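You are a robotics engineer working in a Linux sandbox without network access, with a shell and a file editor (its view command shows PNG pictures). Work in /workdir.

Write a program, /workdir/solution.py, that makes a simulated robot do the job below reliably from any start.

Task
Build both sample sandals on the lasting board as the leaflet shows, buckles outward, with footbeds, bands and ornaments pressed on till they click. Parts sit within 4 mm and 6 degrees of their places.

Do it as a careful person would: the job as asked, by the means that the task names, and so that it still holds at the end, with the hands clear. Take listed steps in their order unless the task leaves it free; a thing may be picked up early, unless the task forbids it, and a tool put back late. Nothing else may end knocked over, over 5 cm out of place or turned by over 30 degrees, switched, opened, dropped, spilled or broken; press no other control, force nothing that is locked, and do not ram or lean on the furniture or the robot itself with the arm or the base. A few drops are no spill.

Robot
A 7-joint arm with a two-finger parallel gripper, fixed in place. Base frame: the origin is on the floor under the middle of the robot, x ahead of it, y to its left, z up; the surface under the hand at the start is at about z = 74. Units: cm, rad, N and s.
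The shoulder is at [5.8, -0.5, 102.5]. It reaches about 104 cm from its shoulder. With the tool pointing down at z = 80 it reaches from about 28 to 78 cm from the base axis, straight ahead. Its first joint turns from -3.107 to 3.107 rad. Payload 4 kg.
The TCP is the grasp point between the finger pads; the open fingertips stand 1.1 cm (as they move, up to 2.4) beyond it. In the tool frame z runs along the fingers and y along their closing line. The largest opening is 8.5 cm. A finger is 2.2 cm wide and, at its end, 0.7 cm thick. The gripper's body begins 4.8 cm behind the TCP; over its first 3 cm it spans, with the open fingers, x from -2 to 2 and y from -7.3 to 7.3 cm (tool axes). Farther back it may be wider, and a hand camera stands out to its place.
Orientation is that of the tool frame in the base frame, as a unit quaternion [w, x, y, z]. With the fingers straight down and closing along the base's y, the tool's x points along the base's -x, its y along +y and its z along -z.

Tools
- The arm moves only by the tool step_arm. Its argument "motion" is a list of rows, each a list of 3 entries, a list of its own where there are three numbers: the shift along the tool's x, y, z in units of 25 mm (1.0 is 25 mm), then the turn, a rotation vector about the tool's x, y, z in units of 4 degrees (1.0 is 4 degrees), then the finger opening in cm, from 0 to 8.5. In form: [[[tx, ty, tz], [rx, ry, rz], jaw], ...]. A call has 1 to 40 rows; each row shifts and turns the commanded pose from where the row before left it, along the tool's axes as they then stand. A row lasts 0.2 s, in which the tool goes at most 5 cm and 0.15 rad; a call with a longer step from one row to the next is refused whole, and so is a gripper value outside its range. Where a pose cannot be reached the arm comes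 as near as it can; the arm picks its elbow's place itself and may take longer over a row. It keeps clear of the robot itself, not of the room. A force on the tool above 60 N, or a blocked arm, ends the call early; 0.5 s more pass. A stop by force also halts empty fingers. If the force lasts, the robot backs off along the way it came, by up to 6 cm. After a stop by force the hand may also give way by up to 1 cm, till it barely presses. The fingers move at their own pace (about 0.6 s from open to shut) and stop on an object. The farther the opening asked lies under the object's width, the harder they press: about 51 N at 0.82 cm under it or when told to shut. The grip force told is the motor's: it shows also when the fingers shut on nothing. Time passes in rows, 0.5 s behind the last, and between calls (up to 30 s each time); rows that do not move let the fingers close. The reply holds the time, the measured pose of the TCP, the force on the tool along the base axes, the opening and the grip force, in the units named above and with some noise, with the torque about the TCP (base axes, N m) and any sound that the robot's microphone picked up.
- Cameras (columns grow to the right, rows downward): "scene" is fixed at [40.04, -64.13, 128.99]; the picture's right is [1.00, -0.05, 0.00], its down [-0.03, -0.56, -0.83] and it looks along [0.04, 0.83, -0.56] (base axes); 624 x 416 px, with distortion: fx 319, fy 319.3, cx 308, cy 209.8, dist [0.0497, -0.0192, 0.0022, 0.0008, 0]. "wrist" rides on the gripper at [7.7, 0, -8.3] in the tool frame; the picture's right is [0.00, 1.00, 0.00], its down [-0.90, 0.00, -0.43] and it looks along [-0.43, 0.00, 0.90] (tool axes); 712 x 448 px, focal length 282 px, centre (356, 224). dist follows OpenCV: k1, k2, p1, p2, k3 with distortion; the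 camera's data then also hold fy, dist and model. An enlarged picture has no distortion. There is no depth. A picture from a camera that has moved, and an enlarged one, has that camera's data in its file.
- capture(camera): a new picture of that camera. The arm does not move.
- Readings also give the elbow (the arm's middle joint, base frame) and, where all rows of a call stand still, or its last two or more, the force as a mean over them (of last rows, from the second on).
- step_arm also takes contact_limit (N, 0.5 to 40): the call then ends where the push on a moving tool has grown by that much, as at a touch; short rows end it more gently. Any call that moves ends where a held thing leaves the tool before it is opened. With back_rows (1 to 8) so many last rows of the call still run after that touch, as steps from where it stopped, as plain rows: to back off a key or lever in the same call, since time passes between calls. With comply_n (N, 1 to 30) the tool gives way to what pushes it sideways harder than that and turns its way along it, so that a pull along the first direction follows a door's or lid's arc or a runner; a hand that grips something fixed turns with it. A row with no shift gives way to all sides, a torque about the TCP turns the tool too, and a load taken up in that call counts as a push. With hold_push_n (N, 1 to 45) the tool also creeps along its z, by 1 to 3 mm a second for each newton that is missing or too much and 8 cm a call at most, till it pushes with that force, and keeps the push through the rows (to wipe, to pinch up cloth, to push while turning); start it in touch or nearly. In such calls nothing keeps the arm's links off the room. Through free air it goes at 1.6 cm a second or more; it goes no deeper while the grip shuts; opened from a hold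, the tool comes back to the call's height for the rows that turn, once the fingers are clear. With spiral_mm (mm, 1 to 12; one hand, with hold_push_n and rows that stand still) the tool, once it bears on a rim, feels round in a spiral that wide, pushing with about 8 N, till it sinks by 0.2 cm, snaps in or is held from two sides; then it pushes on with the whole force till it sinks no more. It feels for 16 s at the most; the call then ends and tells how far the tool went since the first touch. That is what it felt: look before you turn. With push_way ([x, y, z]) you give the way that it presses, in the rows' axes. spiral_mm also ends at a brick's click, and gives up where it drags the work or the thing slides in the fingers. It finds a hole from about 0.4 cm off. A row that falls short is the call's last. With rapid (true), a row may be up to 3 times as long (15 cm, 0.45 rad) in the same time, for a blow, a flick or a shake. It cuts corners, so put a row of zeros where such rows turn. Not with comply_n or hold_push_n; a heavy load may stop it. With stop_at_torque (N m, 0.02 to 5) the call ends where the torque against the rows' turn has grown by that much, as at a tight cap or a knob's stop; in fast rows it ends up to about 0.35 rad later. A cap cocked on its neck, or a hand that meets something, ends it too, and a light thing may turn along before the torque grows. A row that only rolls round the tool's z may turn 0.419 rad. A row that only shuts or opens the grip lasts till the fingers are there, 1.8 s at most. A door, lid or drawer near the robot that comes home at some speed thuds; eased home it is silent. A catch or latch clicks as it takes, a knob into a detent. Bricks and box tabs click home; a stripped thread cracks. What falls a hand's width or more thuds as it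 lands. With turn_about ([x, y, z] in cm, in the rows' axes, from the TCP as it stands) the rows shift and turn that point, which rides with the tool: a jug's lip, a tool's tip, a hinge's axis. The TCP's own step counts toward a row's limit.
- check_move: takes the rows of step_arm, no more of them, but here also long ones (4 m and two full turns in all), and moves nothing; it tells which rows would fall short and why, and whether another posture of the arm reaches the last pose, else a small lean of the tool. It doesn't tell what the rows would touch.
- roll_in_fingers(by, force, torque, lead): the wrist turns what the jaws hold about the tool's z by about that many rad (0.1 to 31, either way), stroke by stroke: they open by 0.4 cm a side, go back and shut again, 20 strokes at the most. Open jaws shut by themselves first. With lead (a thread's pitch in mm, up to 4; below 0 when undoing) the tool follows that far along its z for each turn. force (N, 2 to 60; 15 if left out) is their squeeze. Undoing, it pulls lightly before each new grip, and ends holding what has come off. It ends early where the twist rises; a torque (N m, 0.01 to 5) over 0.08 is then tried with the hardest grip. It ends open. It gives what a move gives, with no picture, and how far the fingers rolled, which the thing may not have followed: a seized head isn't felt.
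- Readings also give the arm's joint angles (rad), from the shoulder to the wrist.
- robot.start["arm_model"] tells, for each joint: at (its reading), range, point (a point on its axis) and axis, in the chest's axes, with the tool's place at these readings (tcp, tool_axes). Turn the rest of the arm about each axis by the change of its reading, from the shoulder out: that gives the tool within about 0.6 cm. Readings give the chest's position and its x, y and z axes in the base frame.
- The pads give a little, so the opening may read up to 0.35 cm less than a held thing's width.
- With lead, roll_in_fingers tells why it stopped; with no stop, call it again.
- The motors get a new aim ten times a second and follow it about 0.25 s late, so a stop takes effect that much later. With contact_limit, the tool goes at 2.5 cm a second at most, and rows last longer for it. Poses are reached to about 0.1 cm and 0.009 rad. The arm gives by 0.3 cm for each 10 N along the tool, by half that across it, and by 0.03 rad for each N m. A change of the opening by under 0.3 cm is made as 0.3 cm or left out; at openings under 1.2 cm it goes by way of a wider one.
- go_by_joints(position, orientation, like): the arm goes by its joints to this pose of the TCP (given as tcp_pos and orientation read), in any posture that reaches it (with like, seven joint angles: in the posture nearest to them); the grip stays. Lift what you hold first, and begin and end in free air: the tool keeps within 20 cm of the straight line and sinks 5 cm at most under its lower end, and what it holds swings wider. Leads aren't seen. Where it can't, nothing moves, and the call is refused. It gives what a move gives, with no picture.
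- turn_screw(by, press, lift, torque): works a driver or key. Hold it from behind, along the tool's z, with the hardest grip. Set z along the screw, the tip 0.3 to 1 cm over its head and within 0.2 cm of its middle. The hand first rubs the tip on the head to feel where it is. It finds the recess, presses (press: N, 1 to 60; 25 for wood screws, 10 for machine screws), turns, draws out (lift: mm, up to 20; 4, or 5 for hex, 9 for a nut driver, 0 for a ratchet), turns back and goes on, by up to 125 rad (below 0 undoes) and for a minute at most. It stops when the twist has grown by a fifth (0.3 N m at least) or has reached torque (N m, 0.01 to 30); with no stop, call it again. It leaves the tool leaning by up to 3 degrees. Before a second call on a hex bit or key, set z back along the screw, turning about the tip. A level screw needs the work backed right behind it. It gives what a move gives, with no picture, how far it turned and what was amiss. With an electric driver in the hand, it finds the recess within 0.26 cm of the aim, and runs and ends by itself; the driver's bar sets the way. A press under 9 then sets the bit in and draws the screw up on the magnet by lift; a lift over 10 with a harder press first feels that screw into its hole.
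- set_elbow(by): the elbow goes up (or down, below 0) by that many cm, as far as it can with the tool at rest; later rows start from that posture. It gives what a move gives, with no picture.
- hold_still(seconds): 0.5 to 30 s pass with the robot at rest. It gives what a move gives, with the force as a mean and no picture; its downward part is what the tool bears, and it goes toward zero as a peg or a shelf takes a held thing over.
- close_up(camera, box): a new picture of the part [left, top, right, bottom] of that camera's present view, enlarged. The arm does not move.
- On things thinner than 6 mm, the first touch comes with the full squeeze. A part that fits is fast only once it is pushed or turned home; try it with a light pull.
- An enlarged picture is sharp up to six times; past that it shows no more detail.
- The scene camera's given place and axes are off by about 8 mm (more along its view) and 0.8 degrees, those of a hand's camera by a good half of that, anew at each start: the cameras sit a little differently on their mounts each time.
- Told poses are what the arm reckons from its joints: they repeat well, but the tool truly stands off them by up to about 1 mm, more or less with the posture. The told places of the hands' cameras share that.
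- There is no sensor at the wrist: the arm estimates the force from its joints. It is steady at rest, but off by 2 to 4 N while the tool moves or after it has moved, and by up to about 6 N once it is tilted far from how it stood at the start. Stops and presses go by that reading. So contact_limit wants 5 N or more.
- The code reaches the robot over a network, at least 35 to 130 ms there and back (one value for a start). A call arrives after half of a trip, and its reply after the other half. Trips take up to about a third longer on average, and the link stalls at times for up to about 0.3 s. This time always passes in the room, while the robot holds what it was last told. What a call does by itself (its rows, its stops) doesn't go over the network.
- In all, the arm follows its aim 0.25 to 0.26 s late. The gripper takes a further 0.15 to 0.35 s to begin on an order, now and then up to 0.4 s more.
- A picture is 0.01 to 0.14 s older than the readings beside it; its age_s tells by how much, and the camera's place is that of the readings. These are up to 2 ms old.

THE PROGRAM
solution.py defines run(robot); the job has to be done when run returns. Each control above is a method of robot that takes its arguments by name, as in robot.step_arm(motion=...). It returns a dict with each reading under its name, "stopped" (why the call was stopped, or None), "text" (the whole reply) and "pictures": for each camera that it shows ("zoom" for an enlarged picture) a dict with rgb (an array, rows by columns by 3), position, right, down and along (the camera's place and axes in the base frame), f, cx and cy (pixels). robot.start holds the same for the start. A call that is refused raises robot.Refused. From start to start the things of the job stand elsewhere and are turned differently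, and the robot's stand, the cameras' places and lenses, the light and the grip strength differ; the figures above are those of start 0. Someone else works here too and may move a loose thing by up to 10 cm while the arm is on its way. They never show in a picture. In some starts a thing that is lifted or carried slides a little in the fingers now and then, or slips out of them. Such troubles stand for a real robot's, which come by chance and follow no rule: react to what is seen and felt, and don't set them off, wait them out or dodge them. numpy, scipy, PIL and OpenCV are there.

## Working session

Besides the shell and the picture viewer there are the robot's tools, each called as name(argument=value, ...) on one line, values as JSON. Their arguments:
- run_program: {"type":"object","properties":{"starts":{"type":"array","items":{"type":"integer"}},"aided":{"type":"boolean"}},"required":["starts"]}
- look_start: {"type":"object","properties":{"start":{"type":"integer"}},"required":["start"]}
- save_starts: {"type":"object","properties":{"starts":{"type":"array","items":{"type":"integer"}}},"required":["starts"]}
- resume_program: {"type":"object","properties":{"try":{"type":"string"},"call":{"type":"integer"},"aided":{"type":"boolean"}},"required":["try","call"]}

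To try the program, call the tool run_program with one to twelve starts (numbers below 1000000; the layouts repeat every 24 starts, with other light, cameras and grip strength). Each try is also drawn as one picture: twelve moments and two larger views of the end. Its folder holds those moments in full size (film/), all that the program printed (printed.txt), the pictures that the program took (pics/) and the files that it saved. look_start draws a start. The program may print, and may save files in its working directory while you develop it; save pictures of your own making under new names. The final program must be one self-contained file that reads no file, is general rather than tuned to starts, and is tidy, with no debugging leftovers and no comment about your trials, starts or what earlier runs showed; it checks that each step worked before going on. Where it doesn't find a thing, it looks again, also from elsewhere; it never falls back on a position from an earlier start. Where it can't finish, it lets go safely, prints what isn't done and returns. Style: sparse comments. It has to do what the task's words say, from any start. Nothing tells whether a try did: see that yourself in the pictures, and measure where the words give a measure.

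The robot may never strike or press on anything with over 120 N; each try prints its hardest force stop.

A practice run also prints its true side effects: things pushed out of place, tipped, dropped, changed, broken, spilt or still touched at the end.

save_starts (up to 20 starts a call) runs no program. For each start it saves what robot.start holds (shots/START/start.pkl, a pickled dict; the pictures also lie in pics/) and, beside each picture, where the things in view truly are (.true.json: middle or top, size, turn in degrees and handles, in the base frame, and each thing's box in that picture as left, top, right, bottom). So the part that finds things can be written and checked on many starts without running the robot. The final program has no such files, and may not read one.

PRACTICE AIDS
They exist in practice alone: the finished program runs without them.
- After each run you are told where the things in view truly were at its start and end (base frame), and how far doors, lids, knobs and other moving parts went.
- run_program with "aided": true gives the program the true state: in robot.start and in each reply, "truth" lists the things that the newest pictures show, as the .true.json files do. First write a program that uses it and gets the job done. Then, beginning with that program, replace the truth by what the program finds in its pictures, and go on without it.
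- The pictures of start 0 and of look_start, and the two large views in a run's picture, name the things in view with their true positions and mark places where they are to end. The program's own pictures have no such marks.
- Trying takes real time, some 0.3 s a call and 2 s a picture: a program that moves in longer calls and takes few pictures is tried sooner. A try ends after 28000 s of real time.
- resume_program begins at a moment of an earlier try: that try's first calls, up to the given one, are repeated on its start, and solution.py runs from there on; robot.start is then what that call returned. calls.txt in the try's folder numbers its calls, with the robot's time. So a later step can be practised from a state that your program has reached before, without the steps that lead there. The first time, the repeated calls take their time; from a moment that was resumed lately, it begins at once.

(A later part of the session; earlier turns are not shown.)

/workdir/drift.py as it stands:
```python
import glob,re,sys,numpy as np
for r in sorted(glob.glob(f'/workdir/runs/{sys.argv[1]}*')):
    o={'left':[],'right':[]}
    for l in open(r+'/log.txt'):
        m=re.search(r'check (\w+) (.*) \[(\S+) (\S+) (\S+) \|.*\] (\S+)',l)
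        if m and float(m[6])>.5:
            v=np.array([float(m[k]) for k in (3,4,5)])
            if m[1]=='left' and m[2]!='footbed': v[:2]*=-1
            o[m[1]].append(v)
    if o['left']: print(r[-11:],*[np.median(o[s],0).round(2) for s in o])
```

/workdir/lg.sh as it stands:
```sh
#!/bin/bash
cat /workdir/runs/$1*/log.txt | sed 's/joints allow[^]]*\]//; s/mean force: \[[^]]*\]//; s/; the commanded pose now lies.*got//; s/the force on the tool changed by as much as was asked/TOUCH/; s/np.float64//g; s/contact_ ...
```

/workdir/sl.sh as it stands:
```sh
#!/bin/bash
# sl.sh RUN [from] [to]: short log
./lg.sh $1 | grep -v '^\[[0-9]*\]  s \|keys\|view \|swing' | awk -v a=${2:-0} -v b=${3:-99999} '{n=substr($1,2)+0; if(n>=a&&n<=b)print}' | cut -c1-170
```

run_program(starts=[56,57,58,59,60,61])

```text
start 56: the program ran to its end; ended at 985 s after 552 calls; force stops 0; side effects: none; picture: runs/041_start56/film.png
truly, at the start (base frame, cm): left outsole middle [69.3, 4.9, 75.1], turned 88.0 degrees; left midsole middle [68.4, 50.0, 74.5], turned 92.0 degrees; right outsole middle [67.5, 40.1, 75.1], turned 92.0 degrees; right midsole middle [65.8, -5.7, 74.5], turned 93.0 degrees; left footbed middle [67.8, -15.7, 74.5], turned 90.0 degrees; toe band middle [52.1, 6.4, 75.0], turned 147.0 degrees; flower ornament middle [49.5, 24.1, 74.5], turned 9.0 degrees; buckle band middle [41.9, 60.0, 75.0], turned 6.0 degrees; instep band middle [68.6, -30.3, 75.1], turned 52.0 degrees; concho ornament middle [50.3, 14.0, 74.5], turned 77.0 degrees; right footbed middle [63.8, 63.4, 74.5], turned 85.0 degrees; toe band middle [46.6, 48.8, 75.0], turned 178.0 degrees; flower ornament middle [51.3, 30.4, 74.5], turned 89.0 degrees; buckle band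 middle [43.3, -4.2, 75.0], turned -135.0 degrees; instep band middle [35.1, 49.1, 75.1], turned -84.0 degrees; concho ornament middle [52.9, 46.9, 74.5], turned -62.0 degrees
truly, at the end (base frame, cm): left outsole middle [67.2, 17.7, 76.7], turned 90.0 degrees; left midsole middle [67.1, 17.6, 76.9], turned 90.0 degrees; right outsole middle [67.2, 28.3, 76.7], turned 90.0 degrees; right midsole middle [67.2, 28.4, 76.9], turned 89.0 degrees; left footbed middle [67.2, 17.7, 78.0], turned 90.0 degrees; toe band middle [60.5, 17.9, 79.8], turned 90.0 degrees; flower ornament middle [60.5, 17.9, 81.8], turned -1.0 degrees; buckle band middle [64.4, 17.5, 80.1], turned 90.0 degrees; instep band middle [68.3, 17.5, 80.8], turned 90.0 degrees; concho ornament middle [68.3, 17.5, 83.8], turned 37.0 degrees; right footbed middle [67.2, 28.3, 78.0], turned 90.0 degrees; toe band middle [60.5, 28.1, 79.8], turned 90.0 degrees; flower ornament middle [60.5, 28.1, 81.8], turned 90.0 degrees; buckle band middle [64.4, 28.5, 80.1], turned 90.0 degrees; instep band middle [68.3, 28.5, 80.8], turned 90.0 degrees; concho ornament middle [68.3, 28.5, 83.8], turned -86.0 degrees
Both sandals are built.

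start 57: the program ran to its end; ended at 858 s after 459 calls; force stops 0; side effects: none; picture: runs/041_start57/film.png
truly, at the start (base frame, cm): left outsole middle [72.1, -5.2, 75.1], turned 92.0 degrees; left midsole middle [63.7, 41.6, 74.5], turned 94.0 degrees; right outsole middle [73.1, 30.9, 75.1], turned 93.0 degrees; right midsole middle [69.1, -15.8, 74.5], turned 86.0 degrees; left footbed middle [61.1, -39.5, 74.5], turned -97.0 degrees; toe band middle [53.8, -4.4, 75.0], turned -67.0 degrees; flower ornament middle [56.1, 28.9, 74.5], turned 77.0 degrees; buckle band middle [40.6, 46.9, 75.0], turned -95.0 degrees; instep band middle [73.5, -25.9, 75.1], turned -12.0 degrees; concho ornament middle [51.2, 2.4, 74.5], turned -94.0 degrees; right footbed middle [73.8, 60.8, 74.5], turned 30.0 degrees; toe band middle [48.3, 49.3, 75.0], turned -88.0 degrees; flower ornament middle [50.2, 18.9, 74.5], turned 112.0 degrees; buckle band middle [50.9, -13.8, 75.0], turned -174.0 degrees; instep band middle [50.4, 57.3, 75.1], turned 1.0 degrees; concho ornament middle [51.1, 33.3, 74.5], turned -172.0 degrees
truly, at the end (base frame, cm): left outsole middle [67.2, 7.8, 76.7], turned 90.0 degrees; left midsole middle [67.1, 7.8, 76.9], turned 90.0 degrees; right outsole middle [67.2, 18.3, 76.7], turned 90.0 degrees; right midsole middle [67.1, 18.3, 76.9], turned 90.0 degrees; left footbed middle [67.2, 7.8, 78.0], turned 90.0 degrees; toe band middle [60.5, 8.0, 79.8], turned 91.0 degrees; flower ornament middle [60.5, 8.0, 81.8], turned 45.0 degrees; buckle band middle [64.4, 7.6, 80.1], turned 90.0 degrees; instep band middle [68.4, 7.6, 80.8], turned 91.0 degrees; concho ornament middle [68.3, 7.6, 83.8], turned -58.0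 degrees; right footbed middle [67.2, 18.3, 78.0], turned 90.0 degrees; toe band middle [60.5, 18.0, 79.8], turned 90.0 degrees; flower ornament middle [60.5, 18.0, 81.8], turned 90.0 degrees; buckle band middle [64.4, 18.4, 80.1], turned 90.0 degrees; instep band middle [68.3, 18.4, 80.8], turned 90.0 degrees; concho ornament middle [68.3, 18.4, 83.8], turned 142.0 degrees
Both sandals are built.

start 58: the program ran to its end; ended at 1388 s after 786 calls; force stops 0; side effects: none; picture: runs/041_start58/film.png
truly, at the start (base frame, cm): left outsole middle [67.5, -0.9, 75.1], turned 91.0 degrees; left midsole middle [70.9, 48.9, 74.5], turned 110.0 degrees; right outsole middle [70.0, 34.8, 75.1], turned 87.0 degrees; right midsole middle [70.4, -14.2, 74.5], turned 89.0 degrees; left footbed middle [77.6, -29.7, 74.5], turned 79.0 degrees; toe band middle [51.4, -4.9, 75.0], turned -15.0 degrees; flower ornament middle [51.0, 13.3, 74.5], turned 99.0 degrees; buckle band middle [44.9, 50.2, 75.0], turned -167.0 degrees; instep band middle [55.8, -24.4, 75.1], turned -101.0 degrees; concho ornament middle [50.6, -13.5, 74.5], turned -180.0 degrees; right footbed middle [58.0, 67.6, 74.5], turned -59.0 degrees; toe band middle [54.2, 36.4, 75.0], turned -79.0 degrees; flower ornament middle [50.3, 1.5, 74.5], turned 73.0 degrees; buckle band middle [42.4, -7.2, 75.0], turned -152.0 degrees; instep band middle [52.9, 46.2, 75.1], turned -172.0 degrees; concho ornament middle [50.2, 25.2, 74.5], turned 89.0 degrees
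truly, at the end (base frame, cm): left outsole middle [67.2, 12.8, 76.9], turned 90.0 degrees; left midsole middle [67.2, 12.8, 77.1], turned 90.0 degrees; right outsole middle [67.1, 23.3, 76.7], turned 90.0 degrees; right midsole middle [67.2, 23.3, 76.9], turned 90.0 degrees; left footbed middle [67.1, 12.8, 78.2], turned 90.0 degrees; toe band middle [51.4, -4.9, 75.0], turned -15.0 degrees; flower ornament middle [51.0, 13.3, 74.5], turned 99.0 degrees; buckle band middle [44.3, 50.6, 75.0], turned -168.0 degrees; instep band middle [55.8, -24.4, 75.1], turned -101.0 degrees; concho ornament middle [50.6, -13.5, 74.5], turned -180.0 degrees; right footbed middle [67.1, 23.3, 78.0], turned 90.0 degrees; toe band middle [54.2, 36.4, 75.0], turned -79.0 degrees; flower ornament middle [50.3, 1.5, 74.5], turned 73.0 degrees; instep band middle [44.3, 44.8, 75.1], turned -180.0 degrees; concho ornament middle [50.2, 25.2, 74.5], turned 89.0 degrees; leaflet middle [36.6, 18.0, 87.3], turned 90.0 degrees
left instep band: it was not found
left instep band: it was not found
left instep band: it was not found
left instep band: it was not found
Traceback (most recent call last):
  File "solution.py", line 2270, in run
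    builder.add(part)
    ~~~~~~~~~~~^^^^^^
  File "solution.py", line 1869, in add
    raise Trouble(f'the {part.name} would not go on')
<run_path>.Trouble: the left instep band would not go on
Stopped: the left instep band would not go on.
Not done: left instep band, right instep band, left buckle band, right buckle band, left toe band, right toe band, left concho, right concho, left flower, right flower.

start 59: the program ran to its end; ended at 1114 s after 585 calls; force stops 0; side effects: none; picture: runs/041_start59/film.png
truly, at the start (base frame, cm): left outsole middle [70.3, -0.2, 75.1], turned 92.0 degrees; left midsole middle [66.8, 46.8, 74.5], turned 93.0 degrees; right outsole middle [73.3, 36.9, 75.1], turned 91.0 degrees; right midsole middle [70.3, -10.3, 74.5], turned 89.0 degrees; left footbed middle [70.8, -27.3, 74.5], turned 143.0 degrees; toe band middle [44.3, -9.0, 75.0], turned 75.0 degrees; flower ornament middle [50.1, 29.0, 74.5], turned 92.0 degrees; buckle band middle [53.8, 56.9, 75.0], turned -175.0 degrees; instep band middle [53.6, -25.4, 75.1], turned -152.0 degrees; concho ornament middle [51.2, 9.8, 74.5], turned 172.0 degrees; right footbed middle [71.8, 59.8, 74.5], turned -107.0 degrees; toe band middle [50.5, 35.1, 76.0], turned 105.0 degrees; flower ornament middle [55.0, 3.7, 74.5], turned -33.0 degrees; buckle band middle [52.9, -13.1, 75.0], turned 70.0 degrees; instep band middle [39.5, 52.0, 75.1], turned 175.0 degrees; concho ornament middle [45.7, 47.0, 74.5], turned 21.0 degrees
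truly, at the end (base frame, cm): left outsole middle [67.0, 12.7, 76.7], turned 90.0 degrees; left midsole middle [67.0, 12.7, 76.9], turned 90.0 degrees; right outsole middle [67.2, 23.2, 76.7], turned 90.0 degrees; right midsole middle [67.2, 23.2, 76.9], turned 90.0 degrees; left footbed middle [67.0, 12.7, 78.0], turned 90.0 degrees; toe band middle [60.4, 12.9, 79.8], turned 90.0 degrees; flower ornament middle [60.4, 12.9, 81.8], turned 90.0 degrees; buckle band middle [64.2, 12.5, 80.1], turned 90.0 degrees; instep band middle [68.2, 12.5, 80.8], turned 90.0 degrees; concho ornament middle [68.2, 12.5, 83.8], turned 140.0 degrees; right footbed middle [67.2, 23.2, 78.0], turned 90.0 degrees; toe band middle [60.5, 23.1, 79.8], turned 90.0 degrees; flower ornament middle [60.5, 23.1, 81.8], turned -90.0 degrees; buckle band middle [64.4, 23.4, 80.1], turned 90.0 degrees; instep band middle [68.3, 23.4, 80.8], turned 89.0 degrees; concho ornament middle [68.3, 23.4, 83.8], turned -20.0 degrees
left outsole: it has slid in the fingers
right instep band: the arm stopped in row 5: the held thing left the tool; the commanded pose is now the measured one
right instep band: the arm stopped on its way: the held thing left the tool; the commanded pose is now the measured one
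left buckle band: the arm stopped in row 5: the held thing left the tool; the commanded pose is now the measured one
Both sandals are built.

start 60: the program ran to its end; ended at 912 s after 511 calls; force stops 0; side effects: none; picture: runs/041_start60/film.png
truly, at the start (base frame, cm): left outsole middle [61.8, 6.6, 75.1], turned 91.0 degrees; left midsole middle [62.5, 51.5, 74.5], turned 89.0 degrees; right outsole middle [64.5, 40.7, 75.1], turned 85.0 degrees; right midsole middle [63.8, -3.8, 74.5], turned 85.0 degrees; left footbed middle [66.3, -22.1, 74.5], turned -118.0 degrees; toe band middle [47.5, 6.3, 76.0], turned 89.0 degrees; flower ornament middle [45.1, 26.0, 74.5], turned 103.0 degrees; buckle band middle [44.9, 55.4, 75.0], turned -60.0 degrees; instep band middle [46.5, -3.6, 75.1], turned -142.0 degrees; concho ornament middle [46.9, 39.6, 74.5], turned -87.0 degrees; right footbed middle [64.5, 61.9, 74.5], turned 87.0 degrees; toe band middle [46.1, 47.2, 75.0], turned -4.0 degrees; flower ornament middle [45.2, 13.7, 74.5], turned 53.0 degrees; buckle band middle [38.9, -3.3, 75.0], turned -90.0 degrees; instep band middle [58.9, 74.2, 75.1], turned 10.0 degrees; concho ornament middle [46.2, 34.9, 74.5], turned 77.0 degrees
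truly, at the end (base frame, cm): left outsole middle [62.1, 17.8, 76.7], turned 90.0 degrees; left midsole middle [62.2, 17.8, 76.9], turned 90.0 degrees; right outsole middle [62.1, 28.3, 76.7], turned 90.0 degrees; right midsole middle [62.1, 28.3, 76.9], turned 89.0 degrees; left footbed middle [62.1, 17.8, 78.0], turned 90.0 degrees; toe band middle [55.5, 18.1, 79.8], turned 89.0 degrees; flower ornament middle [55.5, 18.1, 81.8], turned 90.0 degrees; buckle band middle [59.4, 17.7, 80.1], turned 89.0 degrees; instep band middle [63.3, 17.7, 80.8], turned 89.0 degrees; concho ornament middle [63.3, 17.7, 83.8], turned -128.0 degrees; right footbed middle [62.1, 28.3, 78.0], turned 89.0 degrees; toe band middle [55.5, 28.1, 79.8], turned 89.0 degrees; flower ornament middle [55.5, 28.1, 81.8], turned 45.0 degrees; buckle band middle [59.3, 28.5, 80.1], turned 89.0 degrees; instep band middle [63.3, 28.5, 80.8], turned 90.0 degrees; concho ornament middle [63.3, 28.5, 83.8], turned 82.0 degrees
left instep band: the fingers missed it
Both sandals are built.

start 61: the program ran to its end; ended at 1247 s after 632 calls; force stops 0; side effects: none; picture: runs/041_start61/film.png
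truly, at the start (base frame, cm): left outsole middle [69.3, -4.6, 75.1], turned 95.0 degrees; left midsole middle [67.5, 41.5, 74.5], turned 89.0 degrees; right outsole middle [68.5, 31.3, 75.1], turned 94.0 degrees; right midsole middle [72.8, -15.5, 74.5], turned -95.0 degrees; left footbed middle [78.6, -32.2, 74.5], turned -124.0 degrees; toe band middle [42.2, -14.2, 75.0], turned 117.0 degrees; flower ornament middle [50.8, 8.6, 74.5], turned -109.0 degrees; buckle band middle [39.0, 50.8, 75.0], turned -176.0 degrees; instep band middle [58.4, -38.0, 75.1], turned 31.0 degrees; concho ornament middle [52.2, -11.6, 74.5], turned -20.0 degrees; right footbed middle [67.9, 58.9, 74.5], turned -157.0 degrees; toe band middle [41.0, 39.2, 75.0], turned -51.0 degrees; flower ornament middle [52.3, -3.3, 74.5], turned 6.0 degrees; buckle band middle [54.7, -25.9, 75.0], turned -124.0 degrees; instep band middle [51.8, 43.3, 75.1], turned 131.0 degrees; concho ornament middle [52.1, 30.1, 74.5], turned 84.0 degrees
truly, at the end (base frame, cm): left outsole middle [67.2, 7.8, 76.7], turned 90.0 degrees; left midsole middle [67.2, 7.8, 76.9], turned 90.0 degrees; right outsole middle [67.2, 18.3, 76.7], turned 90.0 degrees; right midsole middle [67.1, 18.3, 76.9], turned 89.0 degrees; left footbed middle [67.2, 7.8, 78.0], turned 90.0 degrees; toe band middle [60.5, 8.0, 79.8], turned 90.0 degrees; flower ornament middle [60.5, 8.0, 81.8], turned -135.0 degrees; buckle band middle [64.4, 7.6, 80.1], turned 90.0 degrees; instep band middle [68.3, 7.6, 80.8], turned -90.0 degrees; concho ornament middle [68.3, 7.6, 83.8], turned 29.0 degrees; right footbed middle [67.2, 18.3, 78.0], turned 90.0 degrees; toe band middle [60.5, 18.1, 79.8], turned 89.0 degrees; flower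 ornament middle [60.5, 18.1, 81.8], turned 0.0 degrees; buckle band middle [64.4, 18.5, 80.1], turned 90.0 degrees; instep band middle [68.3, 18.5, 80.8], turned 89.0 degrees; concho ornament middle [68.3, 18.5, 83.8], turned 43.0 degrees
left outsole: it has slid in the fingers
left outsole: the arm stopped on its way: the held thing left the tool; the commanded pose is now the measured one
left instep band: the arm stopped in row 5: the held thing left the tool; the commanded pose is now the measured one
left instep band: the arm stopped in row 5: the held thing left the tool; the commanded pose is now the measured one
right instep band: the arm stopped in row 5: the held thing left the tool; the commanded pose is now the measured one
Both sandals are built.
```

```bash
cd /workdir; python3 seq.py 041; python3 drift.py 041; ./sl.sh 041_start58 | grep -v "in hand\|hover\|CHECK" | grep -n "identify\|advance left instep\|TROUBLE\|study\|peaks (" | cut -c1-150 | head -70
```

```text
041_start56 rfoo@144:DDptP... | rins@259:pwdptgPUtg.
041_start57 
041_start58 rfoo@303:DptgFP.f!NF@518 ff!NF@606 ff!NF@685 ff!NF@785 
041_start59 lout@37:p!SLID@47 (z74.0 t0 0.95)pt. | rins@253:p!SLIP@262 pdp!SLIP@295 fptP. | lbuc@338:pdp!SLIP@361 pdptP. | ltoe@447:pwdptP. | lcon@503:ptgF.
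041_start60 lfoo@133:ptP.s?(z74.1 t0 0.99) | rfoo@180:DptP.. | lins@232:p!MISS@239 ptP. | rins@268:pwdptP. | rbuc@341:pwdptP.
041_start61 lout@37:p!SLID@47 (z74.1 t0 0.92)p!SLIP@75 (z76.0 t0 0.96)pt. | lins@253:p!SLIP@260 pdp!SLIP@289 (z77.0 t107 0.93)HptP. | rins@345:pdp!SLIP@368 ptP. | ltoe@474:pwdptP.
041_start56 [ 0.13 -0.09  0.06] [0.12 0.08 0.07]
041_start57 [0.15 0.02 0.08] [0.14 0.03 0.08]
041_start59 [-0.02 -0.08  0.08] [0.15 0.03 0.08]
041_start60 [0.12 0.1  0.08] [0.08 0.1  0.08]
041_start61 [0.15 0.03 0.08] [0.13 0.12 0.06]
3:[19] identify right concho (50.17,25.25,74.00 y89.9 t0.0) 0.79
4:[19] identify None None 0
5:[21] identify None None 0
6:[23] identify None None 0
7:[25] identify None None 0
8:[27] identify None None 0
9:[29] identify left buckle band (71.11,43.95,74.00 y-151.4 t0.0) 0.5
10:[29] identify None None 0
11:[31] identify None None 0
12:[33] identify None None 0
13:[35] identify None None 0
14:[37] identify None None 0
15:[39] identify None None 0
16:[41] identify None None 0
17:[43] identify None None 0
18:[45] identify None None 0
19:[50] identify None None 0
20:[52] identify None None 0
21:[54] identify None None 0
22:[56] identify None None 0
23:[58] identify left toe band (76.95,-18.14,74.00 y177.7 t0.0) 0.6
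24:[58] identify None None 0
25:[60] identify left buckle band (80.35,-34.24,74.00 y171.4 t0.0) 0.47
26:[62] identify right buckle band (83.11,-34.52,74.00 y172.3 t0.0) 0.5
27:[62] identify None None 0
28:[66] identify left buckle band (81.48,12.40,74.00 y90.3 t0.0) 0.41
29:[68] identify None None 0
30:[70] identify None None 0
31:[77] identify None None 0
32:[81] identify None None 0
33:[83] identify left buckle band (81.48,14.60,74.00 y-89.9 t0.0) 0.42
34:[85] identify None None 0
35:[89] identify None None 0
36:[91] identify None None 0
37:[95] identify left buckle band (57.31,62.49,74.00 y27.8 t0.0) 0.58
38:[97] identify left buckle band (60.85,64.28,74.00 y-155.7 t0.0) 0.47
39:[99] identify None None 0
40:[101] identify None None 0
41:[103] identify None None 0
42:[105] identify None None 0
43:[107] identify None None 0
44:[109] identify None None 0
45:[111] identify None None 0
46:[113] identify None None 0
47:[113] identify None None 0
48:[115] identify None None 0
49:[117] identify None None 0
68:[176] identify None None 0
69:[178] identify None None 0
70:[180] identify None None 0
71:[182] identify left buckle band (60.78,63.90,74.00 y-154.3 t0.0) 0.61
72:[184] identify None None 0
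73:[186] identify None None 0
74:[188] identify None None 0
75:[190] identify None None 0
76:[192] identify None None 0
77:[194] identify None None 0
78:[198] identify left buckle band (80.46,14.40,74.00 y89.8 t0.0) 0.57
79:[200] identify None None 0
80:[204] identify None None 0
81:[208] identify None None 0
82:[210] identify None None 0
83:[212] identify None None 0
84:[214] identify left buckle band (76.33,-33.84,74.00 y-3.6 t0.0) 0.72
85:[214] identify None None 0
86:[216] identify None None 0
87:[220] identify left buckle band (81.51,20.09,74.00 y90.0 t0.0) 0.68
88:[226] identify None None 0
89:[228] identify None None 0
90:[230] identify None None 0
```

```bash
cd /workdir; ./lg.sh 041_start58 | grep -v 'keys\|view \|swing' | awk '/advance/{p=($3=="left"&&$4!="instep")} p' | awk '/\] base/{f=1} /CHECKPOINT/{f=0} f' | cut -c1-140
```

```text
[135] base (67.00,18.00,74.00 y90.1 t0.0) [0.04 0.02 -0.06 | 0.1 0.0 0.1] 0.88
[136]  s 4  [69.67, 12.69, 81.26] F [-1.6, 0.6, -2.1] gap 4.97 13.2  
[137]  s 7 {'cl': 6} [69.62, 12.72, 78.7] F [-1.2, 0.6, -0.2] gap 4.97 13.4  
[138]  s 2  [69.63, 12.74, 78.7] F [-1.2, 0.6, -0.2] gap 4.97 13.3   
[139]  s 7 {'cl': 6} [69.7, 12.75, 78.17] F [-2.8, -0.1, 2.8] gap 4.97 13.2 stopped in row 7: TOUCH
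[139] touched [0.03 0.06 0.21]
[140]  s 3  [69.68, 12.75, 78.16] F [-1.6, -0.2, 1.7] gap 7.05 0.0   
[141]  s 4  [69.61, 12.69, 84.6] F [-0.6, -2.2, -0.7] gap 6.99 0.0  
[142] inspect [-0.03 0.06 -0.04 | -0.0 0.0 -0.1] 0.86
[142] miss 0.09 0.05 False
[252] base (67.05,17.98,73.94 y90.2 t0.1) [-0.01 0.05 0.04 | -0.0 -0.0 0.1] 0.82
[253]  s 4  [69.62, 12.8, 83.15] F [-0.2, 0.9, 0.1] gap 5.67 35.0  
[254]  s 7 {'cl': 6} [69.63, 12.8, 80.62] F [-1.7, -1.1, 0.9] gap 5.67 34.9  
[255]  s 2  [69.64, 12.8, 80.66] F [-1.6, -1.1, 0.8] gap 5.67 34.6   
[256]  s 15 {'cl': 6} [69.71, 12.76, 78.93] F [-1.1, -0.1, 2.3] gap 5.67 34.7 stopped in row 15: TOUCH
[257]  s 4 {'cl': 6} [69.74, 12.74, 78.89] F [-2.0, -0.1, 0.5] gap 5.67 35.2 stopped in row 4: TOUCH
[257] touched [0.08 0.06 0.24]
[258]  s 3  [69.68, 12.79, 78.88] F [-1.5, -0.1, 0.5] gap 7.05 0.0   
[259]  s 4  [69.63, 12.73, 85.36] F [0.9, -1.0, -0.2] gap 7.05 0.1  
[260] inspect [0.03 0.03 0.03 | 0.0 -0.0 -0.1] 0.94
[260] miss 0.05 0.04 False
[291] base (67.04,12.91,76.32 y89.9 t0.1) [0.05 -0.05 0.00 | 0.0 -0.0 0.1] 0.71
[292]  s 4  [61.72, 12.75, 82.63] F [-1.5, 0.7, -0.2] gap 7.48 35.2  
[293]  s 7 {'cl': 6} [61.74, 12.76, 80.11] F [-0.6, 0.0, 0.2] gap 7.48 35.7  
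[294]  s 2  [61.74, 12.76, 80.1] F [-0.8, 0.2, 0.2] gap 7.48 35.4   
[295]  s 8 {'cl': 6} [61.7, 12.83, 79.4] F [-1.7, -0.2, 0.0] gap 7.48 35.2 stopped in row 8: TOUCH
[296]  s 4 {'cl': 6} [61.72, 12.84, 79.4] F [-1.6, -0.5, -0.3] gap 7.48 35.8 stopped in row 4: TOUCH
[296] touched [-0.    0.04  0.3 ]
[297]  s 4  [61.74, 12.83, 79.32] F [-3.7, -0.3, 8.9] gap 7.48 35.5  
[298]  s 4  [61.76, 12.84, 79.29] F [-7.2, -1.2, 17.5] gap 7.48 35.5  
[299]  s 4  [61.75, 12.82, 79.14] F [-8.1, -1.7, 24.3] gap 7.48 36.2   heard: snap
[300]  s 2  [61.77, 12.82, 79.19] F [-5.6, -0.8, 8.5] gap 7.48 36.6  
[300] pressed [0.05 0.02 0.09]
[301]  s 3  [61.76, 12.83, 79.2] F [-1.4, -0.9, -1.2] gap 8.53 0.0   
[302]  s 4  [61.77, 12.76, 85.24] F [-0.4, -2.1, -0.3] gap 8.53 0.0  
[303] inspect [-0.05 -0.01 0.03 | 0.0 0.3 -0.2] 0.73
[303] inspect [-0.05 -0.01 0.03 | 0.0 0.3 -0.2] 0.73
[303] miss 0.07 0.1 True
```

```bash
cd /workdir && ls && wc -l src/*.py && cat dev.py
```

```text
build.sh
dev.py
dev_fit.py
dev_img.py
dev_kin.py
drift.py
final.sh
lg.sh
lib0.py
mont.py
pics
resume.py
runs
seq.py
shots
sl.sh
solution.py
src
start0
stats.py
sub.py
tmp
    72 src/a_head.py
   117 src/b_shapes.py
   173 src/c_view.py
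   234 src/d_parts.py
   136 src/e_arm.py
   155 src/f_room.py
    86 src/g_eyes.py
   191 src/h_find.py
   124 src/hh_fallen.py
   342 src/i_bench.py
   195 src/j_plan.py
   437 src/k_work.py
    18 src/z_run.py
  2280 total
import json,glob,os,sys,pickle,time,numpy as np,cv2
for f in sorted(glob.glob('/workdir/src/*.py')): exec(compile(open(f).read(),f,'exec'))
np.set_printoptions(precision=3,suppress=True,linewidth=160)
def save(ims,cols=2,sc=1,f='/workdir/tmp/a.png'):
    ims=[cv2.resize(np.ascontiguousarray(i if i.ndim==3 else np.dstack([i]*3)).astype('uint8'),None,fx=sc,fy=sc,interpolation=cv2.INTER_AREA) for i in ims]
    h=max(i.shape[0] for i in ims); w=max(i.shape[1] for i in ims); M=np.zeros(((len(ims)+cols-1)//cols*h,cols*w,3),'uint8')
    for k,i in enumerate(ims): M[k//cols*h:k//cols*h+i.shape[0],k%cols*w:k%cols*w+i.shape[1]]=i
    cv2.imwrite(f,np.ascontiguousarray(M[:,:,::-1]))
def overlay(v,items,k=1):
    im=cv2.resize(np.ascontiguousarray((255*(np.clip(v.rgb,0,255)/255.)**.75).astype('uint8')),None,fx=k,fy=k,interpolation=cv2.INTER_CUBIC)
    for it in items:
        shape,T=it[:2]
        try: e=Edges(v,shape,T,.1,it[2] if len(it)>2 else ())
        except Trouble: continue
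        t,w=e.found(np.zeros(len(e.index)),1.5); hit=(np.abs(t)<max(1.2,.04*e.scale))&(w>.03)
        for p,h in zip(e.pixels,hit): cv2.circle(im,tuple(np.round((p*k-.5)*16).astype(int)),16,(0,255,0) if h else (255,0,255),-1,cv2.LINE_AA,4)
    return im
from dev_kin import CAM
def loadview(run,n,E=np.eye(4),gap=8.5):
    f=[x for x in glob.glob(f'/workdir/runs/{run}*/pics/{n:03d}_*.png') if 'scene' not in x][0]
    c=json.load(open(f[:-3]+'json')); c['rgb']=cv2.imread(f)[:,:,::-1]
    return View(c,told_camera(c)@inv(CAM),CAM,E,gap)
def rdir(run): return sorted(glob.glob(f'/workdir/runs/{run}*'),key=len)[0]
def state(run):
    d=pickle.load(open(rdir(run)+'/state.pkl','rb')); V=[]
    for x in d['views']:
        v=View.__new__(View); v.__dict__.update(x); v.rgb=v.rgb.astype('float32'); V.append(v)
    d['views']=V; return d
class Fake:
    class Refused(Exception): pass
    def __init__(s,n): s.start=pickle.load(open(f'/workdir/shots/{n%24}/start.pkl','rb'))
def bench_of(run,cls=None):
    d=state(run); n=int(rdir(run).split('start')[1].split('_')[0]); b=(cls or Bench)(Fake(n))
    for k in 'board leaflet table edge lasts camera'.split(): setattr(b,k,d[k])
    b.eyes.correction=d['correction']; b.eyes.mount=d['mount'] if 'mount' in d else d['mounts'][0]; b.arm.joints=d['joints']
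    for p,T,dn in zip(b.parts,d['poses'],d['done']): p.pose=T; p.done=dn
    b.views=d['views']; b.n=n
    if b.lasts and np.shape(b.lasts[0])!=(4,4): b.map_table(b.views[1:4])
    return b
def truth(n):
    T={}
    for c in ['scene','wrist']:
        for t in json.load(open(f'/workdir/shots/{n%24}/pics/000_{c}.true.json'))['things']: T[(t['name'],tuple(t['centre']))]=t
    return list(T.values())
def check(b):
    out=[]
    for p in b.parts:
        if p.pose is None: out.append(p.name+' LOST'); continue
        c=apply(p.pose,(p.points.min(0)+p.points.max(0))/2)
        ts=[t for t in truth(b.n) if (p.name==t['name'] if p.kind in THICKNESS else p.kind in t['name'])]
        if not ts: out.append(p.name+' ?'); continue
        t=min(ts,key=lambda t:np.linalg.norm(c-t['centre'])); per=360 if p.kind in THICKNESS else 180 if p.kind in BANDS else 45 if p.kind=='flower' else 1e-3
        dy=(np.degrees(heading(p.pose[:,1]))-t['yaw']+per/2)%per-per/2; e=c-t['centre']
        out.append(f"{p.side:+d}{p.kind[:3]}({e[0]:.1f},{e[1]:.1f},{dy:.0f})")
    return ' '.join(out)
def log(*a): pass
def show(T): return ''
def tw(T): return ''
def checkpoint(*a): pass
def from_ck(run,call,cls):
    b=bench_of(run,cls); d=pickle.loads(pickle.load(open(rdir(run)+'/cks.pkl','rb'))[call])
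    for k in 'board leaflet table edge lasts camera'.split(): setattr(b,k,d[k])
    b.eyes.correction=d['correction']; b.eyes.mount=d['mount'] if 'mount' in d else d['mounts'][0]; b.arm.joints=d['joints']; b.arm.aim=b.arm.tool=d['aim']
    for p,T,dn in zip(b.parts,d['poses'],d['done']): p.pose=T; p.done=dn
    b.V={v.call:v for v in b.views}
    return b
def roomimg(b,mid,half=30,part=None,k=3):
    room=b.room(part); a=cells(np.array(mid)-half); n=int(2*half/CELL); H=room.heights[a[1]:a[1]+n,a[0]:a[0]+n]
    P=np.c_[(grid(np.arange(n),np.arange(n))[:,::-1]+a)*CELL-EXTENT,np.full(n*n,TABLE+.1)]
    im=np.dstack([np.clip((H-TABLE)*25+30,0,255)]*3); im[(room.to_leaflet(P)<=0).reshape(n,n)]=(200,100,0)
    return cv2.resize(im[::-1].astype('uint8'),None,fx=k,fy=k,interpolation=cv2.INTER_NEAREST)
def light(run,call,cls=None):
    b=(cls or Builder)(Fake(int(run.split('start')[1]))); d=pickle.loads(pickle.load(open(rdir(run)+'/cks.pkl','rb'))[call])
    for k in 'board leaflet table edge lasts camera'.split(): setattr(b,k,d[k])
    b.eyes.correction,b.eyes.mount,b.arm.joints=d['correction'],d['mount'],d['joints']; b.arm.aim=b.arm.tool=d['aim']
    for p,T,dn in zip(b.parts,d['poses'],d['done']): p.pose=T; p.done=dn
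    return b
def peak():
    import resource; return resource.getrusage(resource.RUSAGE_SELF).ru_maxrss//1000
```

```bash
cd /workdir && cat src/h_find.py
```

```text
# ---------------------------------------------------------------- finding things
# Colours are (lightness, greenness, blueness) on a log scale, less those of the table.

TINTS = {'outsole': [(-0.42, -0.19, -0.54), (-0.67, -0.15, -0.05)],
         'midsole': [(0.06, -0.07, -0.62), (0.6, -0.15, -0.06)],
         'footbed': [(0.14, -0.1, -0.57), (0.44, -0.11, -0.16)],
         'band': [(-0.49, -0.42, -0.58), (-0.48, -0.19, 0.31)],
         'concho': [(-0.45, 0.07, -0.89), (-0.12, -0.15, -0.02)],
         'flower': [(0.51, -0.14, -0.05), (0.19, 0.09, -0.95)]}
BOARD_TINT, RECESS_TINT, LAST_TINT = (0.3, -0.15, 0.03), (-0.25, -0.14, 0.19), (0.2, 0.15, -1.1)


def tint_of(part):
    return TINTS[part.kind.split()[-1]][part.side == RIGHT]


def tints(rgb):
    log = np.log(rgb + 6)
    red, green, blue = np.moveaxis(log, -1, 0)
    return np.stack([log.mean(-1), green - (red + blue) / 2, blue - red], -1)


def table_tint(views):
    colours = np.vstack([tints(view.rgb[::3, ::3]).reshape(-1, 3) for view in views])
    green = (colours[:, 1] > 0.09) & (np.abs(colours[:, 2]) < 0.4) & (colours[:, 0] > 3.7)
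    if green.mean() < 0.02:
        raise Trouble('the table is not in view')
    return np.median(colours[green], 0)


def in_sight(view, room, points):
    """Which points the view shows, steeply enough and clear of the leaflet."""
    rays = view.camera[:3, 3] - points
    seen = view.shows(points) & (unit(rays)[..., 2] > 0.5)
    for share in np.linspace(0, 1, 30):
        seen &= room.to_leaflet(points + share * rays) > 1.0
    return seen


class Chart:
    """A view redrawn on a level plane around a point."""

    def __init__(self, view, room, table, middle, half, scale):
        self.view, self.scale, self.z, self.origin = view, scale, middle[2], middle[:2] - half
        count = 4 * int(half * scale / 2)
        self.points = self.places(grid(np.arange(count), np.arange(count))[:, ::-1]).reshape(count, count, 3)
        seen = in_sight(view, room, self.points[2::4, 2::4])
        self.seen = cv2.resize(seen.astype(np.float32), (count, count)) > 0.99
        self.colours = tints(view.sample(view.project(self.points))) - table
        _, green, blue = np.moveaxis(self.colours, -1, 0)
        self.bare = self.seen & (green > -0.06) & (blue > -0.3) & (blue < 0.15)
        if self.bare.sum() > 20 * scale ** 2:
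            self.colours[..., 0] -= np.percentile(self.colours[self.bare, 0], 60)

    def places(self, pixels):
        return np.c_[self.origin + (pixels + 0.5) / self.scale, np.full(len(pixels), self.z)]

    def pixels(self, points):
        """Where the camera sees points on the plane."""
        eye = self.view.camera[:3, 3]
        flat = eye + (points - eye) * (self.z - eye[2]) / np.minimum(points[..., 2:] - eye[2], -1)
        return (flat[..., :2] - self.origin) * self.scale - 0.5

    def like(self, tint):
        return np.clip(2.5 - np.linalg.norm((self.colours - tint) / (0.25, 0.04, 0.08), axis=-1), 0, 1) * self.seen

    def outlines(self, hulls, T):
        faces = []
        for hull in hulls:
            low, high = (self.pixels(apply(T, ring)) for ring in hull)
            faces += [low, high, *np.stack([low, high, np.roll(high, 1, 0), np.roll(low, 1, 0)], 1)]
        return faces

    def mask(self, hulls, T):
        return drawn(self.outlines(hulls, T), self.seen.shape) > 0

    def blobs(self, mask, least, most=np.inf):
        """The pixels of each patch whose area lies in the given range."""
        _, labels, stats, _ = cv2.connectedComponentsWithStats(mask.astype(np.uint8))
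        areas = stats[:, cv2.CC_STAT_AREA] / self.scale ** 2
        return [labels == k for k in range(1, len(areas)) if least < areas[k] < most]

    def matches(self, evidence, hulls, poses, rim, within=None):
        """For each pose: how well the outline can be slid onto the evidence, and the pose that gives."""
        found = []
        for T in poses:
            outlines = self.outlines(hulls, T)
            corners = np.vstack(outlines)
            low = np.floor(corners.min(0) - rim * self.scale - 1)
            size = np.ceil(corners.max(0) + rim * self.scale + 2 - low).astype(int)
            inside = drawn([outline - low for outline in outlines], size[::-1])
            around = swollen(drawn([hull_of(corners - low)], size[::-1]), rim * self.scale)
            hit, near = (cv2.filter2D(evidence.astype(np.float32), -1, kernel.astype(np.float32),
                                      borderType=cv2.BORDER_CONSTANT) for kernel in (inside, around))
            score = 2 * hit / (inside.sum() + near) * (1 if within is None else within)
            at = np.unravel_index(score.argmax(), score.shape)[::-1]
            found.append((score.max(), shift(*(at - size // 2 - low) / self.scale) @ T))
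        return sorted(found, key=lambda match: -match[0])


def fit_level(views, shape, guess, play, angle, others=()):
    """Like fit, for a thing that can only slide and turn on a level surface."""
    level = pose(guess[:3, :3].T, shape.points.mean(0))
    return fit(views, shape, guess, [play, play, 0.02, 0.001, 0.001, angle], level, others)


def fit_any_height(view, shape, guess, play):
    """Like fit_level, with a camera whose place along its view is not yet known."""
    best, ray = (guess, 0), unit(guess[:3, 3] - view.camera[:3, 3])
    for depth in (0, 0.7, -0.7, 1.4, -1.4, 2.1, -2.1):
        with contextlib.suppress(Trouble):
            found = fit([view], shape, shift(*depth * ray) @ guess, [play, play, 0.5, 0.01, 0.01, 0.045 * play])
            best = max(best, found, key=lambda other: other[1])
        if best[1] > 0.9:
            break
    return best


def spot_board(chart, shape):
    """The board's pose if the chart shows it."""
    hulls = [[np.c_[outline, np.full(len(outline), BOARD_TOP)]] * 2 for outline in recesses()]
    poses = [planar(*chart.view.camera[:2, 3], yaw) for yaw in np.radians(range(0, 360, 5))]
    fits = []
    for score, T in chart.matches(chart.like(RECESS_TINT), hulls, poses, 1.0)[:1]:
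        if score > 0.5:
            fits = [fit_any_height(chart.view, shape, T @ planar(0, 0, yaw, 0), 1.5) for yaw in (0, np.pi)]
    T, share = max(fits, key=lambda found: found[1], default=(None, 0))
    return T if share > 0.45 else None


def spot_sole(chart, free, part, twin=None):
    """How well the chart shows the sole, and where. twin is the sole of like colour and outline, if there is one."""
    evidence = chart.like(tint_of(part)) * free
    poses = [planar(*chart.view.camera[:2, 3], yaw) for yaw in np.radians(range(0, 360, 6))]
    for _ in range(2):
        if evidence.sum() < 70 * chart.scale ** 2:
            break
        score, guess = chart.matches(evidence, part.shape.hulls[:1], poses, 0.6)[0]
        if score < 0.65:
            break
        with contextlib.suppress(Trouble):
            T, share = max((fit_level([chart.view], part.shape, guess @ planar(0, 0, yaw, 0), 1.2, 0.08)
                            for yaw in (0, np.pi)), key=lambda found: found[1])
            if share > 0.5 and (twin is None or darkness(chart.view, part, T) > darkness(chart.view, twin, T)):
                return score + share, T
        evidence = evidence * ~chart.mask(part.shape.hulls, guess)
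    return 0, None


def darkness(view, part, T):
    """How much darker than the rest of its top a sole is where its holes or slots should be."""
    holes = ([(x, 0) for x in PEGS] if part.kind == 'midsole' else
             [(x, part.side * y + leg) for x, y, half, _, _ in BANDS.values() for leg in (-half, half)])
    points = apply(T, np.c_[holes, np.full(len(holes), 0.9)][:, None] + grid((0, 1.9), (0,), (0,)))
    light = tints(view.sample(view.project(points)))[view.shows(points).all(1), :, 0]
    return np.median(light[:, 1] - light[:, 0]) if len(light) else 0


def buckle_righted(view, part, T):
    """The pose T of a part; for a buckle band turned half round if the buckle shows on the other leg."""
    if part.kind != 'buckle band':
        return T
    other = T @ pose(HALF_TURN)
    this_leg, other_leg = (support([view], part.shape, place, marks=True) for place in (T, other))
    log('buckle', round(this_leg, 2), round(other_leg, 2))  #DEV
    return other if other_leg > this_leg + 0.1 else T


def identify(chart, evidence, place, parts):
    """Which of the small parts lies at the place, how, and how well that fits."""
    within = np.linalg.norm(chart.points - place, axis=-1) < 3.5
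    guesses, fits = [], []
    for part in {part.kind: part for part in parts}.values():
        for rest in part.rests[:3 if part.kind in BANDS else 1]:
            span = 360 // len(part.symmetries) if rest[2, 2] > 0.9 else 360
            poses = [planar(*place[:2], yaw) @ rest for yaw in np.radians(range(0, span, 10))]
            guesses.append((*chart.matches(evidence, part.shape.hulls, poses, 0.7, within)[0], part))
    for score, guess, part in guesses:
        if score > max(0.5, max(other[0] for other in guesses) - 0.2):
            with contextlib.suppress(Trouble):
                T, share = fit_level([chart.view], part.shape, guess, 0.4, 0.15)
                trim = support([chart.view], part.shape, T, marks=True) if part.kind in BANDS else 0.5
                fits += [(score + 2 * share + 0.4 * trim, T, share, part.kind, part.shape)] * int(share > 0.4)
    if not fits:
        return None, None, 0
    _, T, share, kind, shape = max(fits, key=lambda found: found[0])
    blue = np.median(chart.colours[chart.mask(shape.hulls, T), 2])
    side = LEFT if {'concho': blue < -0.35, 'flower': blue > -0.45}.get(kind, blue < -0.02) else RIGHT
    return next((part for part in parts if (part.kind, part.side) == (kind, side)), None), T, share
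```

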